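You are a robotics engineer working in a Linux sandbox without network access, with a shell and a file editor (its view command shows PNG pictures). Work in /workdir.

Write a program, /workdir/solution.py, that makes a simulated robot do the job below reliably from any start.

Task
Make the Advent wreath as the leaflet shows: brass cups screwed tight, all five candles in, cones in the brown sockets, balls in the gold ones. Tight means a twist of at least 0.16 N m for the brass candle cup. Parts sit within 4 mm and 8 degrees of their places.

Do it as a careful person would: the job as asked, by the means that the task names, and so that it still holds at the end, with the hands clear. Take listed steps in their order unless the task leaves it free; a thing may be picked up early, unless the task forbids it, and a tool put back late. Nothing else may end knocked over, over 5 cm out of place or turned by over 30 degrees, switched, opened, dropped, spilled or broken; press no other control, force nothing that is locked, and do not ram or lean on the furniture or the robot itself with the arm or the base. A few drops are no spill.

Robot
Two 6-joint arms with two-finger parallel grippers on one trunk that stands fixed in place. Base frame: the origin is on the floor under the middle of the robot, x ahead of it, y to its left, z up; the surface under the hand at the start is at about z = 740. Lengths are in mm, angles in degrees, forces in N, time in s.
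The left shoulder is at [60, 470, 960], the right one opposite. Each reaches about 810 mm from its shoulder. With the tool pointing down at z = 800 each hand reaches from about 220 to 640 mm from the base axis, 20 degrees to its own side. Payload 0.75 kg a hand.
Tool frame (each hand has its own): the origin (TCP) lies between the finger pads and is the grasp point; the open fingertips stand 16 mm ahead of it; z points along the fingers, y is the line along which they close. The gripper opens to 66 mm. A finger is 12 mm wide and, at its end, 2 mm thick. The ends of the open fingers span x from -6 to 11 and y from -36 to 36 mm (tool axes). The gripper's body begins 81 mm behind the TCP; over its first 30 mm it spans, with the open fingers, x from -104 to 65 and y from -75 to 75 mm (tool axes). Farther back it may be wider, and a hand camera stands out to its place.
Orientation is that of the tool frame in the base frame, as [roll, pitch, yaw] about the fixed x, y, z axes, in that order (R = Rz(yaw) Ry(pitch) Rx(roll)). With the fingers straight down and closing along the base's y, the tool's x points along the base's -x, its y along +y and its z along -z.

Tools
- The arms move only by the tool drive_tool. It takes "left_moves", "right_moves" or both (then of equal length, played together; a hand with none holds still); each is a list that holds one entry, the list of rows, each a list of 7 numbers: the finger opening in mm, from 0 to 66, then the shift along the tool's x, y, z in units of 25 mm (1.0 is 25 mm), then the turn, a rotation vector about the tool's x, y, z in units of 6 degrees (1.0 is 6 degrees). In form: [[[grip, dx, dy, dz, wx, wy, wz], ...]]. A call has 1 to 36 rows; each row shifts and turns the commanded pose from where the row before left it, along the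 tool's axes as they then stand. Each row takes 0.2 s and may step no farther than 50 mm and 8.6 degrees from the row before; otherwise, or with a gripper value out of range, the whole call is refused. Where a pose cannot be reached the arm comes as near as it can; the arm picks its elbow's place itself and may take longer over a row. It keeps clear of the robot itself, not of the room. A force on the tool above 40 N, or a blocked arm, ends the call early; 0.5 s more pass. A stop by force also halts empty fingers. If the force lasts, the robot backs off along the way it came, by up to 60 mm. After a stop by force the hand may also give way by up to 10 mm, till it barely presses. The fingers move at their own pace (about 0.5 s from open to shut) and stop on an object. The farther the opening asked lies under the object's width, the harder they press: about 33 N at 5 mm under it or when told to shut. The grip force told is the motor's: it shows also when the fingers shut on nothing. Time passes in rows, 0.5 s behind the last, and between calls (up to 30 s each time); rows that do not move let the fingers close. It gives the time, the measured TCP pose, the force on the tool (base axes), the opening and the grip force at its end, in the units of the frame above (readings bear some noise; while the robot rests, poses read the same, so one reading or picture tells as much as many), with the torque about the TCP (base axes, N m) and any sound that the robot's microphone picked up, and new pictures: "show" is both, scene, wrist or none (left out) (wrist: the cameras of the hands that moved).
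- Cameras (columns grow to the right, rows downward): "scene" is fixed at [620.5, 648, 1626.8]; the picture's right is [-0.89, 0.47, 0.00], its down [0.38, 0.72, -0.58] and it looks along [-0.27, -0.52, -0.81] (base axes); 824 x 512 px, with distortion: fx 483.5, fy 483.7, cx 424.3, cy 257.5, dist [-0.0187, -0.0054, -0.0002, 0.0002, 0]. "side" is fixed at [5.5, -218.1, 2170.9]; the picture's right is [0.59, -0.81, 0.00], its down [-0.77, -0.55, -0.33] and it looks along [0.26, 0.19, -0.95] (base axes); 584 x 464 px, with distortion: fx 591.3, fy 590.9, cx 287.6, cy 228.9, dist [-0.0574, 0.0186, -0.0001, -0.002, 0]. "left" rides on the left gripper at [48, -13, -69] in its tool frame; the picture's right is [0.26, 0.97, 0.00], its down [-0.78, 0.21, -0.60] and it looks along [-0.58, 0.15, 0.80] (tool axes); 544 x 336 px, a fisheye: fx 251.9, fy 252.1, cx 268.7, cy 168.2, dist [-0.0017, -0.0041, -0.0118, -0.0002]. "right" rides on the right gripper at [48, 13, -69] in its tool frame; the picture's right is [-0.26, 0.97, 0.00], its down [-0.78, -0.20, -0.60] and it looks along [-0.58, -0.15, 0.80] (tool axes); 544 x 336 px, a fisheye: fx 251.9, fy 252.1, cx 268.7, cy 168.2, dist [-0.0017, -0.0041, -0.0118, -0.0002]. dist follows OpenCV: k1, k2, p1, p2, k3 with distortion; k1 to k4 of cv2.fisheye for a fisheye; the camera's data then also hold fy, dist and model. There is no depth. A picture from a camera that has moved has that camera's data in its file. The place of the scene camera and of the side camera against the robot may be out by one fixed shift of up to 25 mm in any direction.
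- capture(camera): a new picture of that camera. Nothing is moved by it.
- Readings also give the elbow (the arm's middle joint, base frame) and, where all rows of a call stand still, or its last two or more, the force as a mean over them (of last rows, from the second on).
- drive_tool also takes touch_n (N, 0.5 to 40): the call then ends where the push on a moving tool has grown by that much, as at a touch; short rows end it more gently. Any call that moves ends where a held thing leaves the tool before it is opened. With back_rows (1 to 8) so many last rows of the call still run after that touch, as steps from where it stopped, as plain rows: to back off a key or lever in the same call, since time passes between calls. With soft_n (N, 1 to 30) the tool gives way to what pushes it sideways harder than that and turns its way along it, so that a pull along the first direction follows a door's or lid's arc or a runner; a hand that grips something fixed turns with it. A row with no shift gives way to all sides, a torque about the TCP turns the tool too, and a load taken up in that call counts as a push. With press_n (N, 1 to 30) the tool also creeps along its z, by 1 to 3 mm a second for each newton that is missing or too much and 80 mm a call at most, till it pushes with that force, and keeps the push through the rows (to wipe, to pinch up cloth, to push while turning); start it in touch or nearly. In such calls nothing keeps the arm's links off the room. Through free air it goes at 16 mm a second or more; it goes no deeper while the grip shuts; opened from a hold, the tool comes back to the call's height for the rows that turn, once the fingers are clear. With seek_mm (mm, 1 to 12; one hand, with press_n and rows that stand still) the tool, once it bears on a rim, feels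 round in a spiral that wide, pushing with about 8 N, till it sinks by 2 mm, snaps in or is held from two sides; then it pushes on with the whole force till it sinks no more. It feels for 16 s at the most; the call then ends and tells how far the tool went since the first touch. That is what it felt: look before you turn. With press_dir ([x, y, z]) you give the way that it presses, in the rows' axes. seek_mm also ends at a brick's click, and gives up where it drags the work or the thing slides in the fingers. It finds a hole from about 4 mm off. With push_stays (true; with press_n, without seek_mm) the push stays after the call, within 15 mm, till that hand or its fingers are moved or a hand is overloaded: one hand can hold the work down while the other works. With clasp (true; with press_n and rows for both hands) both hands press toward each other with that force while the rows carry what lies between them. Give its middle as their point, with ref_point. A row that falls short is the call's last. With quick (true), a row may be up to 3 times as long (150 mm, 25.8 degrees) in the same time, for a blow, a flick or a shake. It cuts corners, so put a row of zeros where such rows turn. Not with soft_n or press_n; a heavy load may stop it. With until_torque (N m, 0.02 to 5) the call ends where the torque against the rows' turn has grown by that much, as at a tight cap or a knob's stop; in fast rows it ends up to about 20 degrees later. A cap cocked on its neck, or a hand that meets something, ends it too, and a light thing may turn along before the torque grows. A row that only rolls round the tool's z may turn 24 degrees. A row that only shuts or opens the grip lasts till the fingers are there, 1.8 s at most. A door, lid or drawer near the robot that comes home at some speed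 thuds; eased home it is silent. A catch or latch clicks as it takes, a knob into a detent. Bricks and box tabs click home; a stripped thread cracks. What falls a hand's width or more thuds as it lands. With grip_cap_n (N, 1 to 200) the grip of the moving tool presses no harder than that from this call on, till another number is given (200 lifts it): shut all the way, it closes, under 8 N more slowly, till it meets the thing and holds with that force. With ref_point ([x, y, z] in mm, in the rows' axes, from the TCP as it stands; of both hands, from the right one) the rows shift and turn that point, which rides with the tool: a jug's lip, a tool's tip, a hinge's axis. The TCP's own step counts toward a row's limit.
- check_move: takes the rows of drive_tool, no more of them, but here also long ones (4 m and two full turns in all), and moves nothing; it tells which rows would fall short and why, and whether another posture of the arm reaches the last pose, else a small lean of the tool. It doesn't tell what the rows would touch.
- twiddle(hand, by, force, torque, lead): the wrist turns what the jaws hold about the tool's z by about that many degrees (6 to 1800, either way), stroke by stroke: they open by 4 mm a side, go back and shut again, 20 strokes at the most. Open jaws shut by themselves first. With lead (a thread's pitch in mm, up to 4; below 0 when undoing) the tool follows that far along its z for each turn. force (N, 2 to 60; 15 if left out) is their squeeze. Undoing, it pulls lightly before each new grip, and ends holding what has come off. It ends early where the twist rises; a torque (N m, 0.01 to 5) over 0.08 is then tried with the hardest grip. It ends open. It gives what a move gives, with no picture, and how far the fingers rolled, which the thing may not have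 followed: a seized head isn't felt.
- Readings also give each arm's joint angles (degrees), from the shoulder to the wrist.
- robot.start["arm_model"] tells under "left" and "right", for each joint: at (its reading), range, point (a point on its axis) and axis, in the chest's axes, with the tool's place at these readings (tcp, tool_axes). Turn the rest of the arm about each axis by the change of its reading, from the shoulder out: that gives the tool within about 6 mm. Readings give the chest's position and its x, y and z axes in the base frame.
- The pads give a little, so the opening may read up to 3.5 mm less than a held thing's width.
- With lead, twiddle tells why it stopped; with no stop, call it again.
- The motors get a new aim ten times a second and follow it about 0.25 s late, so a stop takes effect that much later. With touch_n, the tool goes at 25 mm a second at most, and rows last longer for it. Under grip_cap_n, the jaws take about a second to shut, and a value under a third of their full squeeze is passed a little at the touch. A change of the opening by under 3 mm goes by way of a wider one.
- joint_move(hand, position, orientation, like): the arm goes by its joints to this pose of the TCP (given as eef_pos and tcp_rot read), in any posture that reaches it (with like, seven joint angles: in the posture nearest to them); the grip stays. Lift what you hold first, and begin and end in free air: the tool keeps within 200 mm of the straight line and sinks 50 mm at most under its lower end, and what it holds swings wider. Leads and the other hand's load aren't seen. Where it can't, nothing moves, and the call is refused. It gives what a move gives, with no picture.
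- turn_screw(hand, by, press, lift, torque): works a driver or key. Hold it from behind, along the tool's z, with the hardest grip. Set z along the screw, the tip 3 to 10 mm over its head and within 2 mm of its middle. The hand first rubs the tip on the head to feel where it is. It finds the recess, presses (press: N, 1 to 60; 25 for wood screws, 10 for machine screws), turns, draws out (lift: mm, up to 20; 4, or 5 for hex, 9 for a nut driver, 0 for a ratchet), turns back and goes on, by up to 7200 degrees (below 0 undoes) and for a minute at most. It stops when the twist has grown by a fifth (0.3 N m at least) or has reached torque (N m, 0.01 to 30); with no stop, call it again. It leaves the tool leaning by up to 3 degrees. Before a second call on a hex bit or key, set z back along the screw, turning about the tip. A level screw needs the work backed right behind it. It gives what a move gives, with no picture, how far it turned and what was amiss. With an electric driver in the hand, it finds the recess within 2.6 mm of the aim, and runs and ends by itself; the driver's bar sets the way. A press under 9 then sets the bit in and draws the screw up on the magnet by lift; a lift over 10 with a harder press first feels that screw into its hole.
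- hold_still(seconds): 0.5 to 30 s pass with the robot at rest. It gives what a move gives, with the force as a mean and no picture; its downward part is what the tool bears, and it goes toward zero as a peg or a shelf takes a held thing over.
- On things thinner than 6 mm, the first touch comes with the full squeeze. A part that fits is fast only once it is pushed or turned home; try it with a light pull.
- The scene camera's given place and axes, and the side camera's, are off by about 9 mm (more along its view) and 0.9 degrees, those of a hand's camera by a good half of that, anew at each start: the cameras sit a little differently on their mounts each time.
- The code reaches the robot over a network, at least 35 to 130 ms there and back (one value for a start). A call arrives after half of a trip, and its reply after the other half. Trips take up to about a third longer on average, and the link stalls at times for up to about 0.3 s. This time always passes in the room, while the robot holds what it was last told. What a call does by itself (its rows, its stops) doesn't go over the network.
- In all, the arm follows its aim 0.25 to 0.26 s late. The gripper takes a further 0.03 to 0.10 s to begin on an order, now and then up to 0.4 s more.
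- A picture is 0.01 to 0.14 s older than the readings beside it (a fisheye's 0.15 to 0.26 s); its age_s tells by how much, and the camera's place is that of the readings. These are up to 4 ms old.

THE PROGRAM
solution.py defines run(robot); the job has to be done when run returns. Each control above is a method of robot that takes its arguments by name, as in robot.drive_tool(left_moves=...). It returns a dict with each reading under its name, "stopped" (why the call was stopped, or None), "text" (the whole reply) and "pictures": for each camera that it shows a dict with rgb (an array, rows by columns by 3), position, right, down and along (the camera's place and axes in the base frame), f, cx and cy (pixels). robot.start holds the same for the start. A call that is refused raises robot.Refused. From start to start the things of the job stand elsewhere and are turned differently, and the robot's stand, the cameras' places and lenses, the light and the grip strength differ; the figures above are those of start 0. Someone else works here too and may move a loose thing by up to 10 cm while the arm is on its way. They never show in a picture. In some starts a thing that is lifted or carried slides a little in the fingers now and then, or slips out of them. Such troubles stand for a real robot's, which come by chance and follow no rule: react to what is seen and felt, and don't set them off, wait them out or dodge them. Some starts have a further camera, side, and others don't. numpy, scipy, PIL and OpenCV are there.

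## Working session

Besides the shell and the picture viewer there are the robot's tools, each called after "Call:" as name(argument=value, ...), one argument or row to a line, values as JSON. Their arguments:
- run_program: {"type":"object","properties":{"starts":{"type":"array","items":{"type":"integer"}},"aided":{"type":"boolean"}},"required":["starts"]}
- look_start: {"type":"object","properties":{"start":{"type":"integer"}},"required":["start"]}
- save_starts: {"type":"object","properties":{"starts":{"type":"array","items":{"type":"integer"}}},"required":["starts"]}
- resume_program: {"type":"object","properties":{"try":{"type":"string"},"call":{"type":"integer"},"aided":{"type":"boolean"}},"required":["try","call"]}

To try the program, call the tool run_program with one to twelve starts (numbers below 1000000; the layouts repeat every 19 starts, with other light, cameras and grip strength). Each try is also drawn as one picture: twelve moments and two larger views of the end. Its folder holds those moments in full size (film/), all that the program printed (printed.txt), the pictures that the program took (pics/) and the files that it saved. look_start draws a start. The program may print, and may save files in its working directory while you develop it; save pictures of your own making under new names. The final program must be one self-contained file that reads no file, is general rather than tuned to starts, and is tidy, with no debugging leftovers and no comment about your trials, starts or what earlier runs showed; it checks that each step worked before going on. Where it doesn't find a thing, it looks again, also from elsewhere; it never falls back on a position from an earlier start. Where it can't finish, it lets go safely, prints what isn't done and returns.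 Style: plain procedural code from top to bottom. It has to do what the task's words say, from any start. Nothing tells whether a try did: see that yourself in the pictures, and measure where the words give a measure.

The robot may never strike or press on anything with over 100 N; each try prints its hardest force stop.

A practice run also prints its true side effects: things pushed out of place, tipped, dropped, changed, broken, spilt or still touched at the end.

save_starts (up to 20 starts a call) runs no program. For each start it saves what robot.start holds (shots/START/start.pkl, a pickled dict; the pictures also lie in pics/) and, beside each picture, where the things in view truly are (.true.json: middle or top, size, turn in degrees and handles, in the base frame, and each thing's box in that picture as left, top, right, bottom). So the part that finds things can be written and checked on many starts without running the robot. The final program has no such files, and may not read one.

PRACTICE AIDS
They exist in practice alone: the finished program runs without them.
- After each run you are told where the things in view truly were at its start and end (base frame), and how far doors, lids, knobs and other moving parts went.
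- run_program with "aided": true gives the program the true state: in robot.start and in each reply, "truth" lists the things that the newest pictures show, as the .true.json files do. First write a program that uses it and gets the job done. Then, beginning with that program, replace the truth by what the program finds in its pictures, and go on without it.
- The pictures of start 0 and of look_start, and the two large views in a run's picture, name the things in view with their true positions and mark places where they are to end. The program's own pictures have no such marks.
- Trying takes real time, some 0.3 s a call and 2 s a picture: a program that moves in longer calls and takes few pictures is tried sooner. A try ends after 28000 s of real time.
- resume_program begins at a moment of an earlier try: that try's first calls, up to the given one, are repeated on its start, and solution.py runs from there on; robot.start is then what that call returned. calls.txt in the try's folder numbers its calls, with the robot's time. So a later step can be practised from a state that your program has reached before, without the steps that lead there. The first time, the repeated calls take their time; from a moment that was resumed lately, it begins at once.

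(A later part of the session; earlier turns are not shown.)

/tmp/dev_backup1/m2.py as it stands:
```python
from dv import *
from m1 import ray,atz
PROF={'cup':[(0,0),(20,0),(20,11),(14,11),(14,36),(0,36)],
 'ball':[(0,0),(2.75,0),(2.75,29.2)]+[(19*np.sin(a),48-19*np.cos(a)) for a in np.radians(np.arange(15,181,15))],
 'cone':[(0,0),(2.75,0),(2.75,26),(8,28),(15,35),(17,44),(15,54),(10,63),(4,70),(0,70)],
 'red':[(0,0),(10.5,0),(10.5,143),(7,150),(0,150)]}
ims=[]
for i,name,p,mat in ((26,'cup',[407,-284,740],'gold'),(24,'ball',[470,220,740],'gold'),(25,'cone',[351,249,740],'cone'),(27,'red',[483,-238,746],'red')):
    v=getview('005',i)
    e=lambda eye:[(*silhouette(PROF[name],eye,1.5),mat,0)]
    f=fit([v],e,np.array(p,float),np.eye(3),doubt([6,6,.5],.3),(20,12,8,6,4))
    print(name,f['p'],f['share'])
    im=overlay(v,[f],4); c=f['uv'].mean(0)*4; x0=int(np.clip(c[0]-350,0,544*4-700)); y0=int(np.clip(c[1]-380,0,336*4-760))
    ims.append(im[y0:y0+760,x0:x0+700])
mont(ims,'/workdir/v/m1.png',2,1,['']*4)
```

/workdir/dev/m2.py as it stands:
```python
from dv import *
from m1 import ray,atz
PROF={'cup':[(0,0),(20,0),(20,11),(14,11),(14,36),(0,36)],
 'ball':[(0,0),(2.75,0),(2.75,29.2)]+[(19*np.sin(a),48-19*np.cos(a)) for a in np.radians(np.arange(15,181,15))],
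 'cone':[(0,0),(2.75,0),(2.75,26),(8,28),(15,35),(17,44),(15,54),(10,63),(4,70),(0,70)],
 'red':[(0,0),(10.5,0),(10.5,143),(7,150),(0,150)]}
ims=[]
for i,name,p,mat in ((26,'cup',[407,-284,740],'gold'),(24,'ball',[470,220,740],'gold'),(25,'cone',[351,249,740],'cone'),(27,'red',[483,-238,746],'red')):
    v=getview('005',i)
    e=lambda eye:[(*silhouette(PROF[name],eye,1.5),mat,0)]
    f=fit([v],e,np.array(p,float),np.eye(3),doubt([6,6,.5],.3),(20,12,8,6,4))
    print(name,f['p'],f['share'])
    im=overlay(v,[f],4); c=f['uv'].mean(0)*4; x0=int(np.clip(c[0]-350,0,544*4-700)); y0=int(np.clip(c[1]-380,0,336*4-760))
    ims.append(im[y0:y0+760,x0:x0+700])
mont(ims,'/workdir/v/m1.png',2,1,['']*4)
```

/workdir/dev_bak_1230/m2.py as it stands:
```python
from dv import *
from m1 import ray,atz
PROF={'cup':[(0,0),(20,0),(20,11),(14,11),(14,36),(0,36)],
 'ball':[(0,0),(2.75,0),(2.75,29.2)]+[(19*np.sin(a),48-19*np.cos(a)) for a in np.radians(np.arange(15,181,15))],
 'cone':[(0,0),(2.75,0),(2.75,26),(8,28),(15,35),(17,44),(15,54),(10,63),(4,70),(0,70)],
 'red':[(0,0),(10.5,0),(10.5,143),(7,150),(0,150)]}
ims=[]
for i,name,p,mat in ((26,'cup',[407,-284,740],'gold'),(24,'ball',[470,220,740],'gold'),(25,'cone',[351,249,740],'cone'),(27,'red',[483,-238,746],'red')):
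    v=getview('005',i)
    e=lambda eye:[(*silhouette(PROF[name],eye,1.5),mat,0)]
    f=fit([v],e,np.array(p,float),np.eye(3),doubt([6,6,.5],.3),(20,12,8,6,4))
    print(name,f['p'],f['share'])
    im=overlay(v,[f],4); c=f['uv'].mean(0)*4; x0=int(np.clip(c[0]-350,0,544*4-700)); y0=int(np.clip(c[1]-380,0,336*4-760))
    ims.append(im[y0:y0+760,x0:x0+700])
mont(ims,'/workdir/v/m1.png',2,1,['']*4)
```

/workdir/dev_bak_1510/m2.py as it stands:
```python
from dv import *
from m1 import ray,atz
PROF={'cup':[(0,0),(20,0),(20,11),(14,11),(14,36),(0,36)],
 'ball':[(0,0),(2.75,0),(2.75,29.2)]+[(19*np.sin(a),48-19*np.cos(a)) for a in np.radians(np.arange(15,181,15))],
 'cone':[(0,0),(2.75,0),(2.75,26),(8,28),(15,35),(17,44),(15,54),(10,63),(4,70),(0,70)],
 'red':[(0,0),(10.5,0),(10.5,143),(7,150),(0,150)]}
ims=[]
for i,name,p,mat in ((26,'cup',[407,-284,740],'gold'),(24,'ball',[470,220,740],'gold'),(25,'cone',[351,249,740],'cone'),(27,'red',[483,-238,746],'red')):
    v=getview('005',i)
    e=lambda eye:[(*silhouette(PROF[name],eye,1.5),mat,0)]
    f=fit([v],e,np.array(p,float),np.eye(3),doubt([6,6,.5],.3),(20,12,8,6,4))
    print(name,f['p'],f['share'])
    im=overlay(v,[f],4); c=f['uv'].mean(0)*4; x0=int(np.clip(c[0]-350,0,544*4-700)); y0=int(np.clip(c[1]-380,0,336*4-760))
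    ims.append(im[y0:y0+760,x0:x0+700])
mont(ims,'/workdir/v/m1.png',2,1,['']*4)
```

```bash
cd /workdir; cp solution.py solution_043.py; cmp solution.py runs/043_start457/solution.py && echo same; cat chk/m2.py | head -40; grep -c -i "debug\|imwrite\|truth\|pickle" solution.py
```

```text
same
import numpy as np, sys
rng=np.random.default_rng(0)
kinds = np.array(["candle","cone","ball"]*4+["pillar","cup","cup"])
A0={"cone":-15,"ball":15,"candle":45,"cup":45,"pillar":0}
allp=[]
for f in sys.argv[1:]:
  for line in open(f):
    v=[float(x) for x in line.split()]
    ring,yaw,pts=np.array(v[1:3]),v[3],np.array(v[4:]).reshape(-1,2)
    ang=np.degrees(np.arctan2(*(pts-ring).T[::-1]))-yaw
    a=np.array([A0[k]+90*round((x-A0[k])/90) for k,x in zip(kinds,ang)]); r=np.where(kinds=="pillar",0,122.)
    S=rng.uniform(-.5,.5,(20000,3))
    th=np.radians(yaw+S[:,2:]+a)
    P=ring+S[:,None,:2]+r[:,None]*np.stack([np.cos(th),np.sin(th)],-1)
    sig=np.where(kinds=="cup",.33,np.where((kinds=="candle")|(kinds=="pillar"),.5,1e3))
    w=np.exp(-.5*(((P-pts)/sig[:,None])**2).sum((1,2))); w/=w.sum()
    d=np.linalg.norm((P*w[:,None,None]).sum(0)-pts,axis=1)
    allp+=list(d[(kinds=="cone")|(kinds=="ball")])
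    print(int(v[0]),{str(k):float(d[kinds==k].max().round(1)) for k in ("cup","pillar","cone","ball","candle")})
print(np.histogram(allp,np.arange(0,4.6,.5)))
0
```

View /workdir/runs/043_start453/film.png

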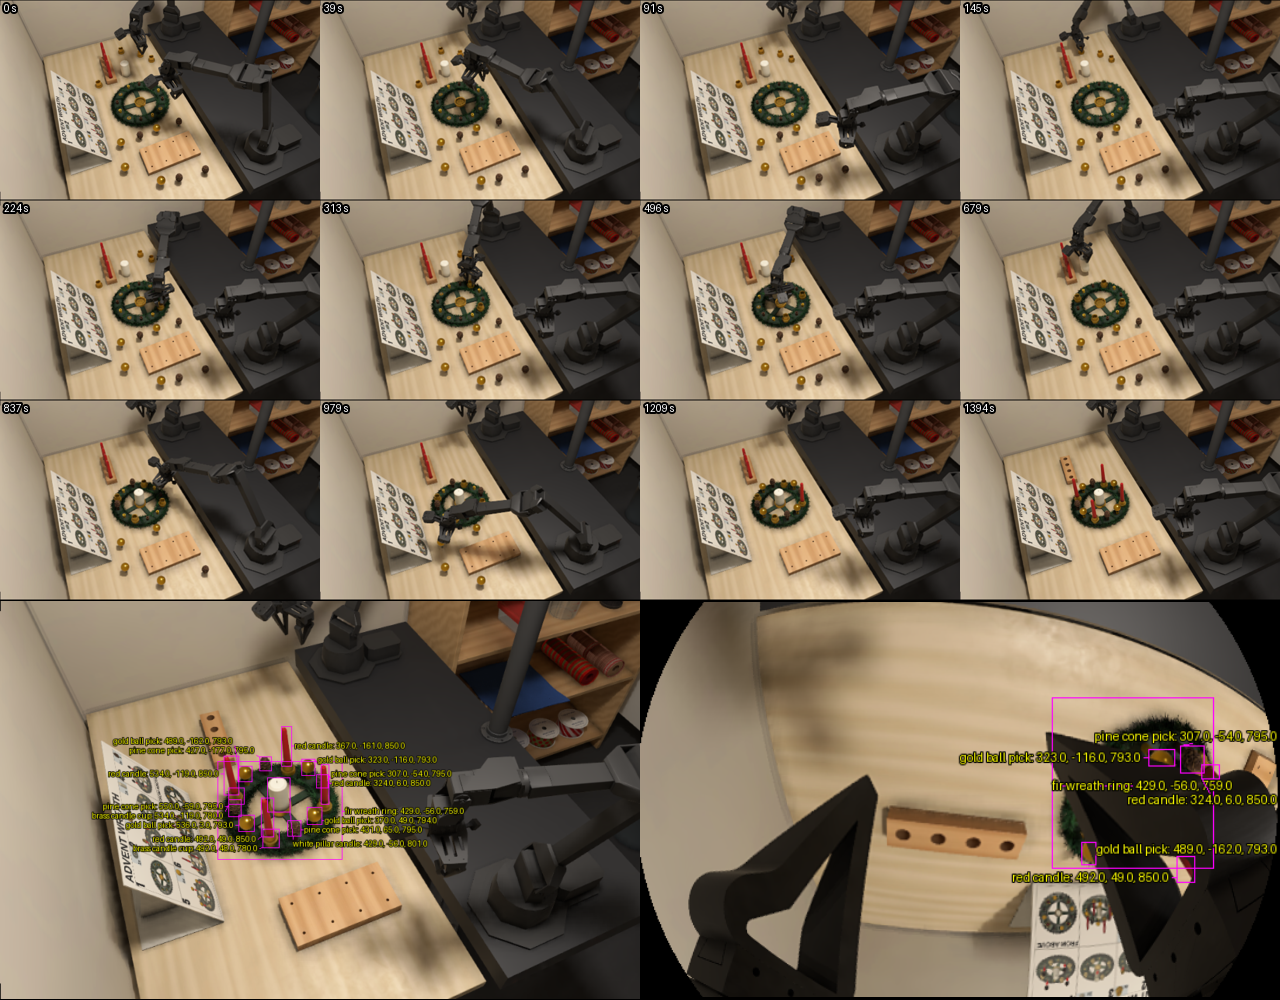

